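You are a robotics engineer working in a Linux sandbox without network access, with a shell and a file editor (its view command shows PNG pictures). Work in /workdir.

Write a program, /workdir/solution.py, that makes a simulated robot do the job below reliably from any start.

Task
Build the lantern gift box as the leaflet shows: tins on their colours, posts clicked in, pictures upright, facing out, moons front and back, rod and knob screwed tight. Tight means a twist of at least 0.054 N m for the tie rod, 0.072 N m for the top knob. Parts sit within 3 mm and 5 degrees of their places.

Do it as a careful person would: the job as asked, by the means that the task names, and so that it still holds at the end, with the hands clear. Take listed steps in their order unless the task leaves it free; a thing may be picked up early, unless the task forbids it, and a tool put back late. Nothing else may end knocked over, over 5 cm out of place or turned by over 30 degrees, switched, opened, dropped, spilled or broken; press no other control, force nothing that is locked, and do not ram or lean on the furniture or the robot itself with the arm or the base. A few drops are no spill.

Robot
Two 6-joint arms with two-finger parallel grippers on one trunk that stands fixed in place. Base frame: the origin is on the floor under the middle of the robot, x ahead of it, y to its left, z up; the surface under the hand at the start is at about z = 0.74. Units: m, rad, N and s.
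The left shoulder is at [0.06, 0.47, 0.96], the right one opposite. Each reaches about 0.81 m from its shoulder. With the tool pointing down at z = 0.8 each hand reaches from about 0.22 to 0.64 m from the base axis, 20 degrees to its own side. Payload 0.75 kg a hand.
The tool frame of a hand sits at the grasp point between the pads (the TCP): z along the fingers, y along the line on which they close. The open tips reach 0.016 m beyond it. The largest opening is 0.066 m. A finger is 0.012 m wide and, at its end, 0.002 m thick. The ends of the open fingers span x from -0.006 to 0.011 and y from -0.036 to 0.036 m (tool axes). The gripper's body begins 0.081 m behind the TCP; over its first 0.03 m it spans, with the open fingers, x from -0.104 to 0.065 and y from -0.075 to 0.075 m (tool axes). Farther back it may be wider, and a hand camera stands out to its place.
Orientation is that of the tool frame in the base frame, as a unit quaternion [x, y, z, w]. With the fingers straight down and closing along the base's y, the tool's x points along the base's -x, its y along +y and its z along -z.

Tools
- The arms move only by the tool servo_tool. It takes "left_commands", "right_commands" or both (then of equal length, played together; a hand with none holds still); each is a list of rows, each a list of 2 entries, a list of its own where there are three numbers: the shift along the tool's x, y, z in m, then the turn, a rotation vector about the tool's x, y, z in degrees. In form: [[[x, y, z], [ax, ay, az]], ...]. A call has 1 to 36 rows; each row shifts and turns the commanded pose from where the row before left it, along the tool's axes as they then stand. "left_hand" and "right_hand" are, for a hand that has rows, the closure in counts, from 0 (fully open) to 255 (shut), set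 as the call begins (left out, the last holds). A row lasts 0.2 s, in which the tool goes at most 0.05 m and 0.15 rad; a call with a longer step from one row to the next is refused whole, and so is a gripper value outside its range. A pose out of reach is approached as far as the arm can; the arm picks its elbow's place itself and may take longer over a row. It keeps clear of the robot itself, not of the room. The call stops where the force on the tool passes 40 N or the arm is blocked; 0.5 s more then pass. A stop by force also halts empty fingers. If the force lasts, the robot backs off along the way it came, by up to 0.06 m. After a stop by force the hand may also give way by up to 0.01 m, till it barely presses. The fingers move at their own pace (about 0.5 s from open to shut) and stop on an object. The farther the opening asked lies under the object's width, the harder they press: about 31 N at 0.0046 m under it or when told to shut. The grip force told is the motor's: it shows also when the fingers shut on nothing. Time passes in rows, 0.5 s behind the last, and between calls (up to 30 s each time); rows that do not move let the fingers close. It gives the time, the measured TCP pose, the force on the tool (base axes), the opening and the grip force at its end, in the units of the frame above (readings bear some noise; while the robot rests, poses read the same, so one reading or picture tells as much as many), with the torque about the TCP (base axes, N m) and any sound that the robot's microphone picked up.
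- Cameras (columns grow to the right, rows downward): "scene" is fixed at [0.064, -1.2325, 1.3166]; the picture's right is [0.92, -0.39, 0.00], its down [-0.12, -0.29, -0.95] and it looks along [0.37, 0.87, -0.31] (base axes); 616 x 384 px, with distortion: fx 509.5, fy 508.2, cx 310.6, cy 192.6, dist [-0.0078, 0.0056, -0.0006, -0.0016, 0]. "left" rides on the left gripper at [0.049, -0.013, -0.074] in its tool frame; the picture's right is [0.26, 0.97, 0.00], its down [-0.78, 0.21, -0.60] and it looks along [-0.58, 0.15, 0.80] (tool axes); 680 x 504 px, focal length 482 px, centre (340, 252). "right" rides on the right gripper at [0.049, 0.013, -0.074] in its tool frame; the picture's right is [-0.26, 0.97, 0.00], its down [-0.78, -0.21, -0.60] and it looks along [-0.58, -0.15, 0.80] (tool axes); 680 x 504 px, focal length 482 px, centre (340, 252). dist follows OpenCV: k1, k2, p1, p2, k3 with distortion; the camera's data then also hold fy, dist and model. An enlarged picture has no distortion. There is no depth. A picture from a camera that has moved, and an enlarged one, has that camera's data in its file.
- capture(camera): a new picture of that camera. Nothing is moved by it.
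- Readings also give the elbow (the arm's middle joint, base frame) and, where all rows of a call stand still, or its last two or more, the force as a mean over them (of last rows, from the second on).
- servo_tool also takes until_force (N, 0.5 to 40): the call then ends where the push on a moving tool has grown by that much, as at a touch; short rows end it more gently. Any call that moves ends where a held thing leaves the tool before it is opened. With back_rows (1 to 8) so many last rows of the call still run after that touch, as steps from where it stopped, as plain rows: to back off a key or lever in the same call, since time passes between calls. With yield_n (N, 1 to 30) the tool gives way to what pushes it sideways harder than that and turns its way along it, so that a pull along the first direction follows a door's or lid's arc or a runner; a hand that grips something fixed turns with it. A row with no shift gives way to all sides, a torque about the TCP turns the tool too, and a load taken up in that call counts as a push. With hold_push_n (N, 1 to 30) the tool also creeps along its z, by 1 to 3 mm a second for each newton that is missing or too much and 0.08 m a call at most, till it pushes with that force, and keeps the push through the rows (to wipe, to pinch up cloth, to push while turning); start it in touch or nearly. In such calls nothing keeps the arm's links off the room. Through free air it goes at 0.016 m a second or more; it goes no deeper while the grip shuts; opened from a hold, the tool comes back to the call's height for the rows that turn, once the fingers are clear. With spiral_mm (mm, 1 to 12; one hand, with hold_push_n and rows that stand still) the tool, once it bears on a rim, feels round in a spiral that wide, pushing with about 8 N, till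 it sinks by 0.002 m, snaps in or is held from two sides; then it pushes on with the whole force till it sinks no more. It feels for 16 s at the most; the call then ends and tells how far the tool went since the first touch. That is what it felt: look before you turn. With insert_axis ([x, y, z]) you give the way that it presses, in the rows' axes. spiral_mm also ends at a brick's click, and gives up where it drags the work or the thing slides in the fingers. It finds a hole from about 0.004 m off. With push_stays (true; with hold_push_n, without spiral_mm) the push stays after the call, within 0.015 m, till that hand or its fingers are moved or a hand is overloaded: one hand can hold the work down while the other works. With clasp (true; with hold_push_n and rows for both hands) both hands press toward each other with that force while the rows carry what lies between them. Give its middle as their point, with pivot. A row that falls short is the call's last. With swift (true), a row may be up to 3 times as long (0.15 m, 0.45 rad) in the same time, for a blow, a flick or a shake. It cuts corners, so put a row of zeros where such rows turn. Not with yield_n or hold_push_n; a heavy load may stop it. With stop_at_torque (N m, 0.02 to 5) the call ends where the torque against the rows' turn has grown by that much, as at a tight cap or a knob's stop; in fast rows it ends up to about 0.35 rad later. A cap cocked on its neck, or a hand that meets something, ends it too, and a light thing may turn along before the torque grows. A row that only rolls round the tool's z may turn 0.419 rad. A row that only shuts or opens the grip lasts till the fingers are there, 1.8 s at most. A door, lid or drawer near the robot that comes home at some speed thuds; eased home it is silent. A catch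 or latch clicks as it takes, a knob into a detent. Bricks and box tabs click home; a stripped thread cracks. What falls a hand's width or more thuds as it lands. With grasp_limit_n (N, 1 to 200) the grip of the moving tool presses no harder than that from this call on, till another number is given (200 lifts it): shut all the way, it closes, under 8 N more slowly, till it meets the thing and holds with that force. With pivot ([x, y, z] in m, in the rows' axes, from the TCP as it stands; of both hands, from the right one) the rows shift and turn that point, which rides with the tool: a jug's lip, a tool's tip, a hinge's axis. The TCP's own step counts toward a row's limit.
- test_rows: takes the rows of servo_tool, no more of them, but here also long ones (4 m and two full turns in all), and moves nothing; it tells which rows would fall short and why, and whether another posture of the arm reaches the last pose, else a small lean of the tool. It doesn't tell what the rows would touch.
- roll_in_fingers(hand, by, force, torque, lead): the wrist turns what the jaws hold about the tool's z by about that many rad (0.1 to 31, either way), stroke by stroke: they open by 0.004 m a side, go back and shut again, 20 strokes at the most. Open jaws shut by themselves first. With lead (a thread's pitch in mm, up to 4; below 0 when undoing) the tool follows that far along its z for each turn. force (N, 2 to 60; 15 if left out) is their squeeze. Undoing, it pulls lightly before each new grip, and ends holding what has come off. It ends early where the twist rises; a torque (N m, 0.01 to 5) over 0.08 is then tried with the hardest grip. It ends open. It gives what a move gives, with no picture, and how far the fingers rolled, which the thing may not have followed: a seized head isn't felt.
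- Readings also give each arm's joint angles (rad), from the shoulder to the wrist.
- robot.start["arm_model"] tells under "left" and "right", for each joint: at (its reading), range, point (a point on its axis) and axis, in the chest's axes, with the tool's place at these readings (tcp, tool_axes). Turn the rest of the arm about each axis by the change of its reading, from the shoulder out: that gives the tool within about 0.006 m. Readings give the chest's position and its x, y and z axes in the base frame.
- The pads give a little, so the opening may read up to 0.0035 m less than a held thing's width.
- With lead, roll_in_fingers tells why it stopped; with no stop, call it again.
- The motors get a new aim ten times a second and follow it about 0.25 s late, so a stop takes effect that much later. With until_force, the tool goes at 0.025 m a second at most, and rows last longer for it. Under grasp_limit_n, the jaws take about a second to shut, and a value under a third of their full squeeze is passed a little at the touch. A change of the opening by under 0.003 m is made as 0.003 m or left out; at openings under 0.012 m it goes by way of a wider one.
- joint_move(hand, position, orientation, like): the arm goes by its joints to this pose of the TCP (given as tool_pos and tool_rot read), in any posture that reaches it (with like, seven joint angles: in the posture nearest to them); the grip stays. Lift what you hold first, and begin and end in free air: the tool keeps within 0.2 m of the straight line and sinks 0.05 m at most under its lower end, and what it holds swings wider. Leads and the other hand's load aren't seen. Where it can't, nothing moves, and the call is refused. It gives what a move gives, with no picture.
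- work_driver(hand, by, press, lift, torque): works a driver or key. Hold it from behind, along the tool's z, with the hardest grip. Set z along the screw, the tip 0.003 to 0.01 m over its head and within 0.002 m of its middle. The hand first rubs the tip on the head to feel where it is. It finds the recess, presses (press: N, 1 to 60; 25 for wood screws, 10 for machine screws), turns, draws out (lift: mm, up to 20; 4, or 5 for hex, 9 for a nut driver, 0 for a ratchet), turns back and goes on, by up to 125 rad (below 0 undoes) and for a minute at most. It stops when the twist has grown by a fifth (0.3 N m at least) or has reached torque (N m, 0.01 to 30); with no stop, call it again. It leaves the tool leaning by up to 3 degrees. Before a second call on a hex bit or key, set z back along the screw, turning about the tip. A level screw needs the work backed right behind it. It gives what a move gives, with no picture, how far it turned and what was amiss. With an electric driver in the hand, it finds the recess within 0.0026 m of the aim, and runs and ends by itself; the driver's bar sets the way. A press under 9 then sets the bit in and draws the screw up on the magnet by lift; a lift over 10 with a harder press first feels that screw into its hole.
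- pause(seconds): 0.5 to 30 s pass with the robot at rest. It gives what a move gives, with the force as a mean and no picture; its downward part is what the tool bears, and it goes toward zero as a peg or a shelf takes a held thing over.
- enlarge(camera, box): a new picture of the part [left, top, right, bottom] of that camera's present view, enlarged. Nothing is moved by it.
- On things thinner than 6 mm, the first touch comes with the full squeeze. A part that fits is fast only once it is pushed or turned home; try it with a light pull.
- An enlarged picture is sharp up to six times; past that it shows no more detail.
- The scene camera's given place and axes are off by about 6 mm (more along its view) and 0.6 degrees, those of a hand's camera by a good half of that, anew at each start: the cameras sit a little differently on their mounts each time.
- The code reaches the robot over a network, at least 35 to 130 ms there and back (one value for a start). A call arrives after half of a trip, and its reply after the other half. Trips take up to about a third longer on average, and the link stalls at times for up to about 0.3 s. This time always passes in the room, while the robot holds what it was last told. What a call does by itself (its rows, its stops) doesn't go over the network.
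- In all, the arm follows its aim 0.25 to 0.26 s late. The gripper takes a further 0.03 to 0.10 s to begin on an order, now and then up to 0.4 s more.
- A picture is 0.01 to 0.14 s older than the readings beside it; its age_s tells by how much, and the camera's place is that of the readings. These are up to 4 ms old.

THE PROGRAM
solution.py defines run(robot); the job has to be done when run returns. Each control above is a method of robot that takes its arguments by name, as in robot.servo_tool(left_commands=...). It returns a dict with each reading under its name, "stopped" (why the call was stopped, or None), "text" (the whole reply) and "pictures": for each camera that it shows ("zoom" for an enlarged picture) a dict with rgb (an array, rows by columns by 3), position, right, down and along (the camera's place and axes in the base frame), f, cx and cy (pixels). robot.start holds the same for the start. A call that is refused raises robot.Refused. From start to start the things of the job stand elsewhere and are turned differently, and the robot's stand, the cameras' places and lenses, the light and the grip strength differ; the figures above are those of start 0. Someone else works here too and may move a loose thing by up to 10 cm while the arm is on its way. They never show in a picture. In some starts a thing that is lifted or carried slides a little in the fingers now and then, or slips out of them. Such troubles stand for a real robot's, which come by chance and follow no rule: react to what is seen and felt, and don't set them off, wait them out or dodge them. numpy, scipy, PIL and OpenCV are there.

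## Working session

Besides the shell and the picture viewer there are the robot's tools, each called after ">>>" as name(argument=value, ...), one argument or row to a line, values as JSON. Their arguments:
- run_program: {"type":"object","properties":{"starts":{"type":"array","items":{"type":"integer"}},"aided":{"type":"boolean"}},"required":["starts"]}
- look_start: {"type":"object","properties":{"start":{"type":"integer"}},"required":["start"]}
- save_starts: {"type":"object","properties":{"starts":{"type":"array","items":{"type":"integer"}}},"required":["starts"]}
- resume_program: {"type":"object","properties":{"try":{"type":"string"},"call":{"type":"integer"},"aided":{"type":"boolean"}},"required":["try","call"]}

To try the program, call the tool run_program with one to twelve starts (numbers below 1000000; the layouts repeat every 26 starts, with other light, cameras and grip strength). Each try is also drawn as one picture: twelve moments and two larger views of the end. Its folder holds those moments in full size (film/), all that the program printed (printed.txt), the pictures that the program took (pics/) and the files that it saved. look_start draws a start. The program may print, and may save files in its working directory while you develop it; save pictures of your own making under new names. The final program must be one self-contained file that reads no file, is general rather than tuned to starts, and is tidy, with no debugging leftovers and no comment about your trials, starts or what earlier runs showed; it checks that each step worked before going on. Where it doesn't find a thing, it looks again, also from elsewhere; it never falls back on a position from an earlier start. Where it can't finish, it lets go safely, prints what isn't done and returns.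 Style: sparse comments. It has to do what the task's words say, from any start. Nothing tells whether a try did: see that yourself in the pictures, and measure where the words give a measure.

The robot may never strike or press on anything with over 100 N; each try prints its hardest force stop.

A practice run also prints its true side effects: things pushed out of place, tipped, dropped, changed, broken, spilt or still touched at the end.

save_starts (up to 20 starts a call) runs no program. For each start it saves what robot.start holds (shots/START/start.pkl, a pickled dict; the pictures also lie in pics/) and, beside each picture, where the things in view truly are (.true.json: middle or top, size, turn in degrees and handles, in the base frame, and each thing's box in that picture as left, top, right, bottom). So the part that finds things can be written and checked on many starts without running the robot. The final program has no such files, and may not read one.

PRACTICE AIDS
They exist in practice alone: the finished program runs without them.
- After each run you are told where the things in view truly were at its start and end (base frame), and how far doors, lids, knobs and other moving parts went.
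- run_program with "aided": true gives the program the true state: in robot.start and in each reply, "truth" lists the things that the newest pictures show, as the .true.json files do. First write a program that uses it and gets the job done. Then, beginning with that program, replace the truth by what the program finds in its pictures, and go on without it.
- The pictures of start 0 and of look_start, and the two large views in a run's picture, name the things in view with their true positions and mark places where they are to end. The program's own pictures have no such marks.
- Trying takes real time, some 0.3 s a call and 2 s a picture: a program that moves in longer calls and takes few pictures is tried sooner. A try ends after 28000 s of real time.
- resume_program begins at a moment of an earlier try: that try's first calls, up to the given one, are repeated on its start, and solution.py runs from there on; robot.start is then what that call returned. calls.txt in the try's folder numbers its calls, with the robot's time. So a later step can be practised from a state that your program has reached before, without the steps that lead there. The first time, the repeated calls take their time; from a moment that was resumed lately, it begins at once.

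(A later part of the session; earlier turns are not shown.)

```bash
cd /workdir && cat src/f_find.py
```

```text
# ---------------------------------------------------------------- finding the kit

RACK_REGION = ((0.42, 0.66), (0.05, 0.38))
BASE_REGION = ((0.38, 0.70), (-0.22, 0.10))
TRAY_REGION = ((0.26, 0.72), (-0.60, -0.08))
NOOKS = ((0.3, 0.22), (0.3, 0.42), (0.48, 0.25), (0.62, 0.44), (0.46, 0.0), (0.63, 0.0), (0.28, -0.2), (0.5, -0.25))
COLOURS = ("orange", "green", "purple", "white")


def middle_of(region, height=0.03):
    return np.r_[np.mean(region, 1), TABLE + height]


def around(point, reach):
    return [(x - reach, x + reach) for x in point[:2]]


class Kit(Cell):
    """Knows the parts, and finds them on the table."""

    def __init__(self, robot):
        super().__init__(robot)

        def stock(name, shape, width, slots):
            return [Part(name, shape, width, slot, self.rack) for slot in slots]
        self.base, self.rack = Body("base", base_shape()), Body("rack", rack_shape())
        self.tins, self.posts = stock("tin", tin_shape(), 40, TIN_SLOTS), stock("post", post_shape(), 18, POST_SLOTS)
        self.panels, (self.rod,) = stock("panel", panel_shape(), 2, PANEL_SLOTS), stock("rod", rod_shape(), 12, [ROD_SLOT])
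        self.roofs = [Part(name, roof_shape(*size), 2 * size[3]) for name, size in (("large roof", LARGE_ROOF), ("small roof", SMALL_ROOF))]
        self.knob = Part("knob", knob_shape(), 29)
        self.wells = self.front = self.moons = self.rack_home = None

    def discover(self, arm, body, yaws, region, hidden=()):
        """Finds the base or the rack anew, which needs no calibrated arm."""
        self.calibration.forget(body)
        self.rest(arm.mate)
        before, middle, targets = body.T, middle_of(region, 0.05), self.family(body, ["panel"])
        stances = [level(0, 0, body.place[2], yaw * DEG) for yaw in yaws]
        scene = [other for other in self.scene if other not in hidden]

        def guesses(view):
            yield from self.candidates([view], body, scene, stances, region, 0.006)
            for reach in (40, 120):
                body.T = before
                Loose(body, 1, 1).hunt([view], targets, scene, (reach, reach, 0), (0, 0, 18), 12)
                yield body.T
        for azimuth in arm.heading(middle) - arm.sign * np.array([0, 25, -25, 45]):
            view = self.look(arm, middle, azimuth + np.array([0, 15, -15, 35, -35]), (0.42, 0.37, 0.3), (0, 10, 20), [*hidden, *self.family(body)])
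            if not self.calibration.knows(arm):
                self.measure_mount(arm, [view])
            for body.T in guesses(view):
                if self.sight(arm, view, body, targets, 46, 0.55, hidden):
                    self.calibration.solve()
                    return view
            body.T = before
        raise Missing(body, "is nowhere to be seen")

    def relocate(self, body):
        """Finds the base or the rack near where it was, turned much the same way."""
        arm = self.left if body is self.rack or self.right.load is not None else self.right
        self.discover(arm, body, yaw_of(body.T) / DEG + np.arange(-30, 31, 5), around(body.place, 0.14))

    def calibrate(self, arm, body, targets, focus, looks, least):
        """Sights a landmark from several sides; returns the views in which it was found."""
        views, failed = [], False
        for azimuths, distance, tilts in looks:
            try:
                view = self.look(arm, apply(body.T, focus), azimuths, (distance, distance + 0.05, distance + 0.12), tilts)
            except NoView:
                continue
            if self.sight(arm, view, body, targets, 60):
                self.calibration.solve()
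                views.append(view)
            elif failed:
                raise Missing(body)
            else:
                failed = True
        if len(views) < least:
            raise Missing(body, "isn't clearly seen")
        return views

    def survey_rack(self):
        arm, rack, views = self.left, self.rack, []
        targets = [rack, self.rod] + self.tins + self.posts + self.panels[:2]
        if not self.calibration.knows(arm):
            unknown = Body("unknown", Shape().box((380, 0, 740), (750, 520, 970)))
            rack.T, self.things = level(*middle_of(RACK_REGION, 0)), [unknown] + targets + self.panels[2:]
            views.append(self.discover(arm, rack, range(-21, 22, 3), RACK_REGION, [unknown]))
        self.things = targets + self.panels[2:]
        looks = [((-85, -70), 0.33, (10,)), ((-40,), 0.3, (30, 20)), ((15, 0), 0.36, (25, 10)), ((-25,), 0.33, (0,))]
        views += self.calibrate(arm, rack, targets, (-0.02, 0, 0.08), looks, 3)
        self.measure_mount(arm, views)
        self.calibration.solve()
        patch = np.array(square(8, TIN_HEIGHT) + [p for z in (35, 50, 74) for p in square(14.4, z) + ring(20.4, z, 2)[1::2]]) * MM
        self.tins = [self.tins[i] for i in self.sort_colours(arm, rack, [apply(tin.pose, patch) for tin in self.tins])]
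        face = np.array([(-1.6, y, z) for y in (-45, -35, 35, 45) for z in (70, 90, 105, 115)]) * MM
        for (blue,) in self.tally(arm, rack, ["blue"], [apply(panel.pose, face) for panel in self.panels]):
            if np.diff(np.sort(blue))[1] > 0.25:
                self.moons = [self.panels[i] for i in np.argsort(blue)[2:]]
                for panel in self.panels:
                    panel.shape = panel_shape("moon" if panel in self.moons else "blossoms")
                return

    def survey_base(self):
        arm, base, views = self.right, self.base, []
        if not self.calibration.knows(arm):
            base.T, self.things = level(*middle_of(BASE_REGION, FEET)), self.family(self.rack) + [base]
            views.append(self.discover(arm, base, range(0, 90, 5), BASE_REGION))
        self.rest(self.left)
        looks = [((100, 85), 0.3, (10, 20)), ((-5, 10), 0.3, (20, 10)), ((50,), 0.24, (35, 25)), ((45,), 0.28, (0, 10))]
        views += self.calibrate(arm, base, [base], EZ * DECK * MM, looks, 3)
        self.measure_mount(arm, views)
        self.calibration.solve()
        self.orient_base()
        self.rest(arm)
        self.calibrate(self.left, base, [base], EZ * DECK * MM, [((-70, -55, -45), 0.32, (15, 25, 35)), ((-95, -85, -60), 0.34, (25, 35, 15, 45))], 1)
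        self.rest(self.left)

    def orient_base(self):
        """Finds each colour's well. The front, with the label, is the side of the orange and the green one."""
        wells = np.array(square(WELL, DECK - WELL_DEPTH)) * MM
        floors = [apply(self.base.pose, well + np.array(square(3, WELL_DEPTH + 0.5)) * MM) for well in wells]
        self.wells = wells[self.sort_colours(self.right, self.base, floors)]
        self.front = unit((self.wells[0] + self.wells[1]) * [1, 1, 0])
        if norm(self.front) < 0.5:
            raise Missing(self.base, "isn't coloured as in the leaflet")

    def tally(self, arm, body, colours, patches):
        """The share of each colour in each patch of points on a body, from ever more views."""
        shares, counts, points = np.zeros((len(colours), len(patches))), np.zeros(len(patches)), np.vstack(patches)
        for n, turn in enumerate((0, 15, -15, 40, -40)):
            azimuths = arm.heading(points.mean(0)) + turn + np.array([0, 10, -10])
            view = self.look(arm, points, azimuths, (0.3, 0.35, 0.26)) if n else arm.capture()
            for i, P in enumerate(patches):
                P = P[view.clear(P, self.scene, margin=0.0)]
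                if len(P):
                    counts[i] += len(P)
                    shares[:, i] += [view.shows(colour, P).sum() for colour in colours]
            if counts.min() >= 3:
                note("   tally", colours, (shares / counts).round(2).tolist(), counts)  #dbg
                yield shares / counts
        raise Missing(body, "doesn't show its colours")

    def sort_colours(self, arm, body, patches):
        """Which of four patches has each of the tins' colours."""
        for shares in self.tally(arm, body, COLOURS[:3], patches):
            scores = sorted((shares[range(3), order[:3]].sum(), order) for order in itertools.permutations(range(4)))
            if scores[-1][0] - scores[-2][0] > 0.25:
                return list(scores[-1][1])

    def follow_rack(self, view):
        """The rack is light and shifts a little whenever something is drawn from it."""
        rack, before, targets = self.rack, self.rack.T, self.family(self.rack, ["panel"])
        self.calibration.forget(rack)
        loose = Loose(rack, (2, 2, 0.3), (0.05, 0.05, 1))
        starts = [before] + loose.guesses([view], targets, self.scene, (9, 9, 0), (0, 0, 3))
        hits, share = best_fit([view], targets, [loose], self.scene, starts).support()
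        note("   rack", hits, round(share, 2), untwist(inv(before) @ rack.T) / spread(1, 1))  #dbg
        rack.T = level(*rack.place[:2], before[2, 3], yaw_of(rack.T)) if hits > 60 and share > 0.45 else before

    def confirm(self, arm, part):
        """Makes sure that a thing is within a few millimetres of where it is thought to be, and measures it anew if it is loose."""
        view, before, stocked = arm.capture(), part.T, part.parent is self.rack
        if stocked:
            self.follow_rack(view)
        middle = frame(part.shape.ball[0], part.pose[:3, :3].T)
        if stocked and part.name == "panel":
            Loose(part, 1, 1).hunt([view], [part], self.scene, (0, 5, 0), (0, 6, 0), 8)
        else:
            Loose(part, 1, 1, middle).hunt([view], [part], self.scene, (6, 6, 0), 0, 4)
        fit = Fit([view], [part], [Loose(part, (2, 2, 0.7), (0.5, 0.5, 1.5 if part.pose[2, 2] > 0.9 else 5), middle)], self.scene, (10, 6, 3, 2))
        hits, share = fit.support()
        note("   confirm", part.name, fit.support(), untwist(inv(before) @ part.T) / spread(1, 1))  #dbg
        snap(view, self.family(self.rack) if stocked else [part], self.scene, "take")  #dbg
        found = hits > 25 and share > (0.35 if part.parent else 0.5)
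        if not found or part.parent or part in (self.base, self.rack):
            part.T = before
        if not found:
            raise Missing(part)

    def seated(self, arm, part):
        """Whether the part shows in its place on the base."""
        view, box = arm.capture(), [body for body in self.family(self.base, ("tin", "panel")) if body is not part]
        loose = [Loose(part, 1, 1), Loose(self.base, (2, 2, 0.5), (0.1, 0.1, 1))]
        fit = Fit([view], [part] + box, loose, self.scene, (8, 5, 3, 2))
        (hits, share), offset = fit.support([part]), loose[0].offset
        note("   seated", part.name, (hits, round(share, 2)), offset / spread(1, 1), loose[1].offset / spread(1, 1))  #dbg
        snap(view, [part] + box, self.scene, "seated")  #dbg
        fit.undo()
        return hits > 15 and share > 0.35 and norm(offset[:3]) < 0.003

    def glance(self, arm, part, turn=0):
        points = apply(part.pose, part.shape.skin[::max(1, len(part.shape.skin) // 40)])
        self.rest(arm.mate)
        azimuths = arm.heading(part.place) + turn + np.array([0, 20, -20, 40, -40, 60, -60])
        self.travel(arm, self.viewpoint(arm, points, azimuths, (0.26, 0.32), (15, 30, 5), [part]), still=4)

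    def find_part(self, part):
        """Looks for a part in its place on the base, and then all over the table."""
        arm = self.left if part.slot is not None else self.right
        arm.grip(0.066)
        if part.goal is not None and norm((self.base.pose @ part.goal)[:2, 3] - part.place[:2]) < 0.04:
            part.parent, part.T = self.base, part.goal
            for turn in (-30, 30):
                self.glance(arm, part, turn)
                if self.seated(arm, part):
                    return
        if part.slot is not None:
            self.relocate(self.rack)
            self.find_loose(part)
        elif part is self.knob:
            self.find_knob()
        else:
            self.find_roofs([part])

    def find_loose(self, part):
        """Looks for something from the rack around where it was last, and then farther and farther away."""
        part.attach(None)
        last = part.T
        nearest = apply(last, part.shape.ball[0])[:2]
        for point in [nearest] + sorted(NOOKS, key=lambda nook: norm(nook - nearest)):
            for spread_out in (30, 50):
                arm, patch = self.left if point[1] > -0.08 else self.right, np.array(square(0.04, TABLE + 0.04, *point))
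                self.rest(arm.mate)
                views = [self.look(arm, patch, arm.heading(patch.mean(0)) + side * (spread_out + np.array([0, -15, 15, -30])),
                                   (0.3, 0.35, 0.26), (0, -15, 10, 20), [part], True) for side in (-1, 1)]
                found, point = self.study(views, part, last)
                if found:
                    return
                if point is None:
                    break
        raise Trouble(f"the {part.name} is nowhere to be seen")

    def study(self, views, part, last):
        """Fits a loose part where it may lean or lie. Tells whether it is found, else where a closer look may pay."""
        scene, middle = [self.room] + self.things, part.shape.ball[0]
        colour = COLOURS[self.tins.index(part)] if part in self.tins else {"post": "dark", "rod": "gold", "panel": "painted"}[part.name]
        loose, blobs = [Loose(part, 5, 8, frame(middle)), Loose(views[1].camera, 1, 0.2)], self.sift(views, part, colour, scene)
        choices = [[last] + Loose(part, 1, 1).guesses(views, [part], scene, 0, (14, 14, 0), 12, 2)]
        fits = [(-np.inf, 0, 0, last)]
        for starts in choices + [self.postures(part, T, last) for _, T in blobs]:
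            fit = best_fit(views, [part], loose, scene, starts, (14, 10, 7, 5, 3, 2))
            room = min(self.room_for(part, part.T, 0.0), apply(part.T, part.shape.skin)[:, 2].min() - TABLE)
            note("   study", part.name, fit.fits, fit.support(), apply(part.T, middle) / MM, part.T[:3, 2], round(room / MM, 1))  #dbg
            if room > -0.005:
                fits.append((fit.worth(0.35), *fit.support(), part.T))
        _, hits, share, part.T = max(fits, key=lambda fit: fit[0])
        note("   blobs", [(round(float(s), 2), apply(T, middle) / MM) for s, T in blobs], hits, share)  #dbg
        for view in views: snap(view, [part], scene, "loose")  #dbg
        if hits < 70 or share < 0.5:
            part.T = last
            return False, apply(blobs[0][1], middle)[:2] if blobs and blobs[0][0] > 0.2 else None
        corners = part.shape.hulls[0].points
        if np.abs(apply(inv(self.rack.T) @ part.T, corners).mean(0) - apply(part.slot, corners).mean(0)).max() < 0.004 and part.T[2, 2] > 0.998:
            part.parent, part.T = self.rack, part.slot
        return True, None

    @staticmethod
    def postures(part, T, last):
        """The poses that give a part the same outline; first the one that has its foot nearest to where that was."""
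        middle, flat = frame(part.shape.ball[0]), part.name == "panel"
        rolls = {"panel": (0, 180), "post": (0, 30, 60)}.get(part.name, (0,))
        poses = [(T if flat else belly_down(T)) @ middle @ frame(R=rot(EX * flip * DEG) @ rot(EZ * roll * DEG)) @ inv(middle)
                 for flip in range(0, 360, 90 if flat else 180) for roll in rolls]
        foot = np.array([EY, -EY]) * (0.06 if flat else 0.0)
        return sorted(poses, key=lambda P: norm((apply(P, foot) - apply(last, foot))[:, :2]))

    def tray_views(self):
        """Ever more views of the table on the right, to begin with two."""
        views = []
        for azimuth, point in ((20, (0.54, -0.28)), (-10, (0.5, -0.36)), (50, (0.46, -0.22)), (-30, (0.42, -0.46)), (10, (0.56, -0.46)), (60, (0.34, -0.3))):
            views.append(self.look(self.right, (*point, TABLE), (azimuth, azimuth + 15, azimuth - 15), (0.42, 0.36), keep=True))
            if len(views) > 1:
                yield views

    def find_roofs(self, roofs):
        self.things = [body for body in self.things if body not in roofs]
        stances = [level(0, 0, TABLE + TRAY_TOP * MM, yaw * DEG) for yaw in range(0, 90, 5)]
        for views in self.tray_views():
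            for roof in [roof for roof in roofs if roof not in self.things]:
                scene, roof.parent = [roof, self.room] + self.things, None
                for roof.T in self.candidates(views, roof, scene, stances, TRAY_REGION, 0.006):
                    Loose(roof, 1, 1).hunt(views, [roof], scene, (15, 15, 0), (0, 0, 9))
                    fit = Fit(views, [roof], [Loose(roof, (4, 4, 6), (1, 1, 3))], scene, (12, 8, 5, 3, 2))
                    note("   roof", roof.name, fit.support(), roof.place, yaw_of(roof.T) / DEG, rotvec(roof.T)[:2] / DEG)  #dbg
                    for view in views: snap(view, [roof], scene, "roof")  #dbg
                    if fit.support()[0] > 100 and fit.support()[1] > 0.55:
                        self.things.append(roof)
                        break
            if all(roof in self.things for roof in roofs):
                return
        raise Trouble("a roof is nowhere to be seen")

    def find_knob(self):
        knob, stances = self.knob, self.knob_stances(60)
        self.things = [body for body in self.things if body is not knob]
        knob.parent = None
        for views in self.tray_views():
            for T in self.candidates(views, knob, [self.room] + self.things, stances, TRAY_REGION, 0.005, 2):
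                if self.study_knob(apply(T, KNOB_MIDDLE)):
                    return
        raise Trouble("the knob is nowhere to be seen")

    @staticmethod
    def knob_stances(step):
        lying = [rot(EZ * yaw * DEG) @ rot(EY * np.pi / 2) for yaw in range(0, 360, step)]
        return [frame(EZ * (TABLE + 0.02) - R @ KNOB_MIDDLE, R) for R in [np.eye(3)] + lying]

    def study_knob(self, point):
        """Finds out from close by whether the knob stands or lies there, and how."""
        arm, knob = self.right, self.knob
        views = [self.look(arm, point, arm.heading(point) + side * np.array([35, 20, 50]), (0.2, 0.24), (10, 20, 0), keep=True) for side in (-1, 1)]
        fits, scene = [], [knob, self.room] + self.things
        for T in self.candidates(views, knob, scene, self.knob_stances(60), around(point, 0.015), 0.002, 1):
            for stance in self.knob_stances(30):
                knob.T = shifted(stance, apply(T, KNOB_MIDDLE) * [1, 1, 0])
                fit = Fit(views, [knob], [Loose(knob, 6, (15, 15, 0.01), frame(KNOB_MIDDLE))], scene, (16, 12, 8, 5, 3, 2))
                fits.append((*fit.support(), knob.T))
        hits, share, knob.T = max(fits, key=lambda fit: fit[0] * fit[1], default=(0, 0, knob.T))
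        note("   knob", hits, share, apply(knob.T, KNOB_MIDDLE), knob.T[:3, 2], sorted(f[0] for f in fits)[::-1])  #dbg
        for view in views: snap(view, [knob], scene, "knob")  #dbg
        if hits > 40 and share > 0.5:
            self.things = [body for body in self.things if body is not knob] + [knob]
            return True
        return False
```

```bash
cd /workdir && cat src/g_job.py | head -360
```

```text
# ---------------------------------------------------------------- the job

BENCH = np.array([0.28, 0.002])  # where both hands reach the box with their fingers upright
SPOTS = ((0.29, 0.22), (0.29, 0.28), (0.25, 0.25), (0.33, 0.25))  # free table beside it
CLEARINGS = ((0.31, 0.21), (0.31, 0.29), (0.31, 0.38), (0.46, -0.02), (0.44, -0.06))  # for fallen parts; both hands reach the last two


class Mouth:
    """Where a corner of a held part, its toe, enters a hole. Poses are mm and degrees from there, x toward the toe."""

    def __init__(self, arm, part, base, toe, depth, heading=None):
        self.arm, self.part, self.base = arm, part, base
        self.toe = level(*np.array(toe) * MM, np.arctan2(toe[1], toe[0]) if heading is None else heading)
        self.entry = shifted(part.goal, EZ * depth * MM) @ self.toe
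        self.last, self.path = None, []

    @property
    def pose(self):
        return self.base.pose @ self.entry

    @property
    def state(self):
        return untwist(inv(self.pose) @ self.part.pose @ self.toe) / spread(1, 1)

    def tool(self, *x):
        return self.pose @ twist(np.r_[x, np.zeros(6 - len(x))] * spread(1, 1)) @ inv(self.part.T @ self.toe)

    def hover(self, *x):
        self.arm.move(self.tool(*x), 0.005, still=2)
        self.arm.settle(self.tool(*x), self.pose[:3, 3], (1.2, 1.2, 2), 3)
        self.last = np.r_[self.state, 0, 0, 0]

    def push(self, *x, force=(0, 0, 0), wait=True, step=3.0):
        """Steers the toe toward a pose, with the arm's springs set to press it on with a force (N)."""
        x = np.r_[x, np.zeros(6 - len(x)), force]
        n = int(np.abs((x - self.last) * [1, 1, 1, 1, 1, 1, 3, 3, 1]).max() / step) + 1
        for y in np.linspace(self.last, x, n + 1)[1:]:
            strain = self.arm.strain(self.pose[:3, :3] @ y[6:], apply(self.pose, y[:3] * MM))
            self.path.append(self.arm.solve(self.tool(*y[:6])) + strain)
        self.last = x
        if wait:
            path, self.path = self.path, []
            if self.arm.follow(path, still=1, touching=True):
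                self.last = np.r_[self.state, 0, 0, 0]
            note("      push", x[:6], x[6:], "->", self.state, self.arm.force)  #dbg
        return self.state

    def wiggle(self, z, enough):
        """Pushes down, and to all sides in turn, till the toe has sunk far enough."""
        back = -3 * unit(self.push(0, 0, z, force=(0, 0, -1.5))[:2])
        for R in (np.eye(3), *quarters()[1:], 1.7 * np.eye(3)):
            if self.state[2] > enough:
                x, y = R[:2, :2] @ back
                self.push(x, y, z, force=(0.2 * x, 0.2 * y, -1.5))
        return self.state[2] <= enough

    def glide(self, depths):
        """Lets the part down in stages, as long as it runs freely."""
        for z in depths:
            sag = self.arm.sag
            stopped = self.arm.move(self.tool(0, 0, z), 0.006)
            note("      slide", self.state, self.arm.force)  #dbg
            if stopped or self.state[2] > z + 6:
                self.arm.sag = self.arm.sag if stopped else sag
                self.arm.ease()
                return

    def withdraw(self, height):
        self.arm.ease()
        self.arm.lift((height - min(self.state[2], 0)) * MM, step=0.004, still=3)


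def way_through(*stops):
    return [blend(a, b, s) for a, b in zip(stops, stops[1:])
            for s in np.linspace(0, 1, int(norm(untwist(inv(a) @ b) * [1, 1, 1, 0, 0, 0.15]) / 0.012) + 2)[1:]]


class Job(Kit):
    def slide(self, arms, body, holds, poses):
        """Drags a body over the table through these poses, by the best of the holds (cost, the fingertips' place, width)."""
        start, grips = body.T, []
        for arm, (cost, hold, width), tilt in itertools.product(arms, holds, (10, 20, 30, 36, 44)):
            R = hold[:3, :3] @ aim(0, tilt * DEG)
            G = frame(hold[:3, 3] - R @ FINGERTIP, R)
            path = arm.sweep([shifted(start, EZ * 0.04) @ G] + [shifted(T @ G, EZ * 0.002) for T in [start] + poses])
            share = (len(path) - 2) / len(poses)
            if arm.load is None and share > 0.3 and self.gap(arm, path[1], [body, *arm.mate.bodies], width + 0.02) > 0.002:
                cost += tilt + 20 * np.abs(path)[:, 3].max() + 100 * arms.index(arm) + (share < 1) * (150 - 100 * share)
                grips.append((cost, arm, G, width, path))
        if not grips:
            raise Trouble(f"the {body.name} is out of reach")
        _, arm, G, width, path = min(grips, key=lambda g: g[0])
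        note("   hold", arm.side, G[:3, 3] / MM, G[:3, 2])  #dbg
        self.rest(arm.mate)
        arm.grip(width + 0.025)
        self.travel(arm, path[0])
        self.confirm(arm, body)
        arm.settle(shifted(start @ G, EZ * 0.026), within=(2, 2, 3))
        arm.move(start @ G, 0.005)
        arm.settle(start @ G, within=(2, 2, 1.5))
        arm.grip(0.0)
        note("pinch", arm.opening, arm.force)  #dbg
        if abs(arm.opening - width) > 0.008:
            raise Missing(body, "isn't between the fingers")
        self.calibration.forget(body)
        try:
            arm.drag(path[2:])
        finally:
            T = arm.pose @ inv(G)
            body.T = level(*T[:2, 3], start[2, 3], yaw_of(T))
        arm.ease()
        arm.grip(width + 0.02)
        arm.lift(0.05)
        arm.grip(0.066)

    def way_to_bench(self):
        """Poses of the base on its way along the rack to the bench."""
        base, start = self.base, self.base.T
        square_on = yaw_of(start) - wrap(yaw_of(start) - yaw_of(self.rack.T), np.pi / 2)
        end = level(*BENCH, TABLE + FEET, yaw_of(start) - wrap(yaw_of(start), np.pi / 2))
        x = apply(inv(self.rack.T), start[:3, 3])[0]
        skin = base.shape.skin[base.shape.skin[:, 2] > 0.01]

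        def lane(y):
            return [level(*apply(self.rack.T, (at, y, 0))[:2], TABLE + FEET, square_on) for at in (x - 0.02, min(x - 0.03, -0.225))]

        def risk(poses):
            room = [min(b.shape.gap(apply(inv(b.pose) @ T, skin), 0.03) for b in self.things if not b.rides_on(base)) for T in poses]
            return np.sum(np.exp(-np.array(room) / 0.005) + 0.01)
        return min([way_through(start, end)] + [way_through(start, *lane(y), end) for y in np.arange(-0.24, -0.3, -0.01)], key=risk)

    def place_base(self, within=0.007):
        """Slides the base to the bench, by the web between two wells or by something on it, and measures it there."""
        base, turns = self.base, [frame(R=R) for R in quarters()]
        for attempt in range(3):
            if norm(base.place[:2] - BENCH) < (0.007 if attempt else within) and abs(wrap(yaw_of(base.T), np.pi / 2)) < 7 * DEG:
                return
            holds = [(3 * side, A @ frame(np.array([side * WELL, 0, DECK - 9]) * MM), 0.017) for A in turns for side in (-1, 1)]
            holds += [(40 * (1 + (part.name == "tin")), part.T @ frame(EZ * (part.shape.skin[:, 2].max() - 0.02)) @ A, part.width)
                      for part in self.family(base, ("base", "panel")) for A in turns]
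            self.slide([self.right, self.left], base, holds, self.way_to_bench())
            for arm in (self.right, self.left):
                if arm.load is None:
                    self.rest(arm.mate)
                    looks = [((-70 * arm.sign,), 0.28, (15,)), ((-130 * arm.sign, -120 * arm.sign), 0.28, (10,))]
                    self.calibrate(arm, base, self.family(base, ["panel"]), EZ * DECK * MM, looks, 1)
            note("   bench", base.place / MM, yaw_of(base.T) / DEG)  #dbg

    def slide_rack(self, goal):
        """Slides the rack by the web between two of its empty holes."""
        webs = [(-y / 5, frame(np.array([TIN_SLOTS[0][0], y, RACK_TOP - 7]) * MM), 0.025) for y in (-68, 0, 68)]
        self.slide([self.left], self.rack, webs, way_through(self.rack.T, goal))
        self.relocate(self.rack)
        note("   rack at", self.rack.place / MM, yaw_of(self.rack.T) / DEG, "for", goal[:2, 3] / MM, yaw_of(goal) / DEG)  #dbg

    def bring_rack(self, panel, grips):
        """Draws the rack nearer and turns it a little, if the panel is beyond the arm's reach."""
        rack, arm = self.rack, self.left

        def stretch(T, panel):
            return min(arm.chain.stretch(shifted(T @ panel.slot @ G, EZ * 0.03)) for G in grips)
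        for attempt in range(3):
            if panel.parent is not rack or stretch(rack.T, panel) < 0.972:
                return
            self.rack_home = rack.T if self.rack_home is None else self.rack_home
            shifts = sorted(itertools.product(range(0, -120, -5), range(0, 100, 5)), key=norm)
            goals = (level(*rack.place[:2] + np.array(shift) * MM, TABLE, 15 * DEG) for shift in shifts)
            goal = next((T for T in goals if all(stretch(T, other) < 0.95 for other in self.panels if other.parent is rack)
                         and self.base.shape.gap(apply(inv(self.base.T) @ T, rack.shape.skin), 0.03) > 0.02), None)
            if goal is None:
                raise Trouble("the panels are out of reach")
            self.slide_rack(goal)

    def return_rack(self):
        for attempt in range(3):
            if self.rack_home is None or norm(untwist(inv(self.rack_home) @ self.rack.T) / spread(20, 12)) < 1:
                return
            self.slide_rack(self.rack_home)

    def grasp(self, arm, part, G, opening, axial=False):
        T = part.pose @ G
        back = (-T[:3, 2] if axial else EZ) * (apply(part.pose, part.shape.skin)[:, 2].max() - T[2, 3] + 0.026)
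        arm.grip(opening)
        self.travel(arm, arm.solve(shifted(T, back), np.zeros(6)))
        self.confirm(arm, part)
        T = part.pose @ G
        arm.settle(shifted(T, back), within=(1.5, 1.5, 6), tries=3)
        arm.move(T, 0.01, still=2)
        arm.settle(T, within=(1.5, 1.5, 3), tries=3)
        before = arm.pose  #dbg
        arm.grip(0.0)
        note("   gripped", arm.opening / MM, untwist(inv(before) @ arm.pose) / spread(1, 1))  #dbg
        if not 0.4 * part.width < arm.opening < part.width + 0.004:
            raise Missing(part, "isn't between the fingers")

    @staticmethod
    def shut_on(arm, pose, G):
        """The pose in the hand of a part that stood so, once the fingers have centred it."""
        return twist(untwist(inv(arm.pose) @ pose @ G) * [1, 0, 1, 0, 1, 0]) @ inv(G)

    def take(self, arm, part, options, opening, lifts, release=None, axial=False):
        """Picks a part up by the best of the options; gives the grip and the place that go with it."""
        G, place = self.choose(arm, part, options, opening, lifts, release)
        self.grasp(arm, part, G, opening, axial)
        part.origin, stocked = part.pose, part.parent is self.rack
        part.parent, part.T, arm.load = arm.hand, self.shut_on(arm, part.origin, G), part
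        arm.lift(lifts[0])
        if not stocked:
            self.back_off(arm)
        return G, place

    def hold(self, arm, part, options, opening, lifts, release=None):
        """Gets a part into the hand, with a grip that serves to build it in."""
        if arm.load is None or part.grip is None:
            self.stand(part)
            part.grip, place = self.take(arm, part, options, opening, lifts, release)
            part.goal = inv(self.base.pose) @ place
        elif self.has_slid(part):
            self.regrip(arm, part)

    def stand(self, part):
        """Sees to it that a part stands free and upright."""
        for arm in self.arms:
            if arm.load is part:
                self.put_down(arm, part, part.origin)
        for attempt in range(4):
            if part.pose[2, 2] > 0.95:
                if part.parent is None:
                    part.T = part.T @ level(0, 0, 0, wrap(yaw_of(part.T), np.pi / 2) - yaw_of(part.T))
                return
            try:
                self.turn_up(self.left, part)
            except NoGrip:
                self.turn_up(self.right, part)
        raise Trouble(f"the {part.name} won't stand")

    def turn_up(self, arm, part):
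        """Takes a lying part with the hand tilted one way, and stands it on the table with the hand tilted the other.

        Where there is no room for that, it is laid down where there is.
        """
        radius, length, opening = part.width / 2, part.shape.skin[:, 2].max(), part.width + 0.02
        roll = turn_about(part.T[:3, 2], part.T[:3, 0], -EZ)
        part.T = part.T @ level(0, 0, 0, roll - wrap(roll, np.pi / 2) * (part.name == "post"))

        def grip(share, tilt, roll, side=0.0):
            R = aim(0, tilt * DEG, roll * DEG)
            dip = 0.01 * R[0, 2] + 0.005 * abs(R[0, 0])
            pad = EZ * share * length - EX * max(0, dip - radius + 0.001)
            return level(0, 0, 0, side * DEG) @ frame(pad - R @ (FINGERTIP - EZ * 0.01), R)

        def room(numbers):
            q = arm.chain.solve(shifted(part.T, EZ * 0.006) @ grip(*numbers), 0.0, 0.98)
            return -1 if q is None else self.gap(arm, q, arm.mate.bodies, opening, 0.006)
        plain = list(itertools.product((0.3, 0.5, 0.7, 0.85), (10, 25, 38, 48, 58, 70, 90, 110, 130), (0, 180), [0]))
        odd = self.dice.uniform((0.12, 10, 0, -35), (0.88, 150, 2, 35), (1200, 4)) * (1, 1, 1, part.name != "post")
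        odd[:, 2] = odd[:, 2] // 1 * 180
        grips = [(300 * abs(x[0] - 0.55) * length + 0.3 * abs(x[1] - 55) + abs(x[3]), grip(*x)) for x in plain + sorted(odd, key=room)[-16:]]
        places = []
        for spot, yaw in itertools.product(CLEARINGS if arm is self.left else CLEARINGS[-2:], range(0, 360, 30)):
            standing = level(*spot, TABLE, yaw * DEG)
            lying = standing @ frame(EZ * radius, rot(EY * np.pi / 2)) @ frame(-EZ * length / 2)
            ease = max(self.ease_of(self.left, [shifted(lying, EZ * 0.006) @ grip(0.5, 53, roll)], [part], opening) for roll in (0, 180))
            places += [(cost + 10 * self.whim(), T) for cost, T in ((0, standing), (300 - 20 * ease, lying))
                       if cost < 400 and self.room_for(part, T, 0.03) > 0.02]
        options = [(a + b, G, T) for a, G in grips for b, T in places if (T @ G)[2, 2] < -0.3]
        part.grip = None
        self.put_down(arm, part, self.take(arm, part, options, opening, (0.05, 0.04))[1])

    def has_slid(self, part):
        change = untwist(part.T @ part.grip)
        return norm(change[:3]) > 0.011 or norm(change[3:]) > {"rod": 2.5, "knob": 6}.get(part.name, 9) * DEG

    def mind(self, arm, part, floor=0.0):
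        if self.watch(arm, part, floor) < 0.35:
            raise Trouble(f"the {part.name} doesn't show in the fingers")
        if self.has_slid(part):
            raise Trouble(f"the {part.name} has slid in the fingers")

    def regrip(self, arm, part):
        """Stands the part on the table, where the loosened fingers keep it upright while they go over to its grip."""
        held, G, opening = inv(part.T), part.grip, part.width + 0.011
        spots = [level(x, y, TABLE, yaw * DEG) for x, y in SPOTS for yaw in range(-180, 180, 30)] if arm is self.left else [part.origin]
        spot = max(spots, key=lambda S: self.ease_of(arm, [shifted(S, EZ * 0.035) @ held] + [S @ blend(held, G, s) for s in (0, 0.5, 1)], opening=opening)
                   + self.room_for(part, S, 0.02) / MM + self.whim())
        note("   spot", spot[:3, 3], yaw_of(spot) / DEG)  #dbg
        self.travel(arm, arm.solve(shifted(spot, EZ * 0.035) @ held, np.zeros(6)))
        arm.grip(0.0, 10)
        arm.move(shifted(spot, -EZ * 0.001) @ held, 0.005, still=2)
        note("   stood", untwist(inv(spot) @ part.pose) / spread(1, 1), arm.force)  #dbg
        spot = level(*part.place[:2], spot[2, 3], yaw_of(part.pose))
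        arm.ease()
        if part.name in ("post", "rod"):
            arm.grip(0.0, 4)
        else:
            arm.grip(opening)
        arm.move(spot @ G, 0.01, still=2)
        arm.settle(spot @ G, within=(1.5, 1.5, 2), tries=3)
        part.T = self.shut_on(arm, spot, G)
        arm.grip(0.0)
        arm.lift(0.03)

    def put_down(self, arm, part, place):
        T = shifted(place, EZ * -0.001) @ inv(part.T)
        self.travel(arm, arm.solve(shifted(T, EZ * 0.035), np.zeros(6)))
        arm.settle(shifted(T, EZ * 0.025), T[:3, 3], tries=2)
        arm.move(T, 0.005, still=2)
        arm.settle(T, place[:3, 3], (3, 3, 1.5), 2)
        arm.ease()
        part.parent, part.T, arm.load = None, place, None
        arm.grip(part.width + 0.025)
        arm.lift(0.05)

    def release(self, arm, part, opening, lift):
        T = arm.pose
        arm.ease()
        arm.load = None
        part.parent, part.T = self.base, part.goal
        arm.grip(opening)
        arm.lift(lift, T)
        if not self.seated(arm.mate, part):
            raise Missing(part, "isn't in its place")

    def observe(self, arm, points, poses, stay=True):
        """Puts the other hand's camera where it sees the points and stays out of the way of these poses."""
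        closing = np.arctan2(poses[0][1, 1], poses[0][0, 1]) / DEG
        azimuths = sorted(range(20, 170, 10), key=lambda a: abs(wrap(arm.sign * a - closing, 180)) + 0.6 * abs(a - 90))
        ghosts = [body for T in poses for body in arm.ghost(arm.solve(T, np.zeros(6)))]
        if arm.mate.opening < 0.05:
            arm.mate.grip(0.066)
        waiting = arm.q
        self.travel(arm.mate, self.viewpoint(arm.mate, points, arm.sign * np.array(azimuths), (0.27, 0.32, 0.38), (15, 25, 5),
                                             (arm.load,), ghosts, stay and not self.stray), still=4)
        if np.abs(arm.q - waiting).max() > 0.05:
            self.travel(arm, waiting, make_way=False)

    def ease_of(self, arm, poses, ignore=(), opening=None):
        """Room and comfort of the arm at these poses; higher is better."""
        joints = [arm.chain.solve(T, 0.0, 0.98) for T in poses]
        if any(q is None for q in joints):
            return -np.inf
        return min(self.gap(arm, q, [*ignore, *arm.mate.bodies], opening, 0.01, False) / MM
                   - abs(q[3]) - 3 * arm.chain.stretch(T) - 4 * max(0, 0.7 - q[4]) - 20 * max(0, abs(q[5]) - 2.4) for q, T in zip(joints, poses))

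    def lead_in(self, arm, part, depth, toes, lean, dip):
        """Dips a leaning part's lowest corner into its hole, draws it against the wall, and rights it there."""
        mouth = max((Mouth(arm, part, self.base, toe, depth) for toe in toes),
                    key=lambda m: self.ease_of(arm, [m.tool(-4.5, 0, 32, 0, lean), m.tool(0, 0, 0, 0, lean)], [self.base])
                    + self.whim())
        note("   lean toward", mouth.pose[:3, 0])  #dbg
        hole = apply(self.base.pose @ part.goal, EZ * depth * MM)
        points = [hole + EZ * z + 0.008 * np.array([a, b, 0]) for a, b in CORNERS for z in (0.002, 0.025, 0.05)]
        self.travel(arm, arm.solve(mouth.tool(-4.5, 0, 32, 0, lean), np.zeros(6)))
        self.observe(arm, points, [mouth.tool(5, 0, -3, 0, lean), mouth.tool(0, 0, -depth), arm.pose])
        aside = 0.0
        for attempt in range(4):
            self.mind(arm, part)
            mouth.hover(-4.5, 0, 5, 0, lean)
            mouth.push(-4.5, 0, -dip, 0, lean)
            mouth.push(0, 0, -dip - 0.5, 0, lean, wait=False)
```

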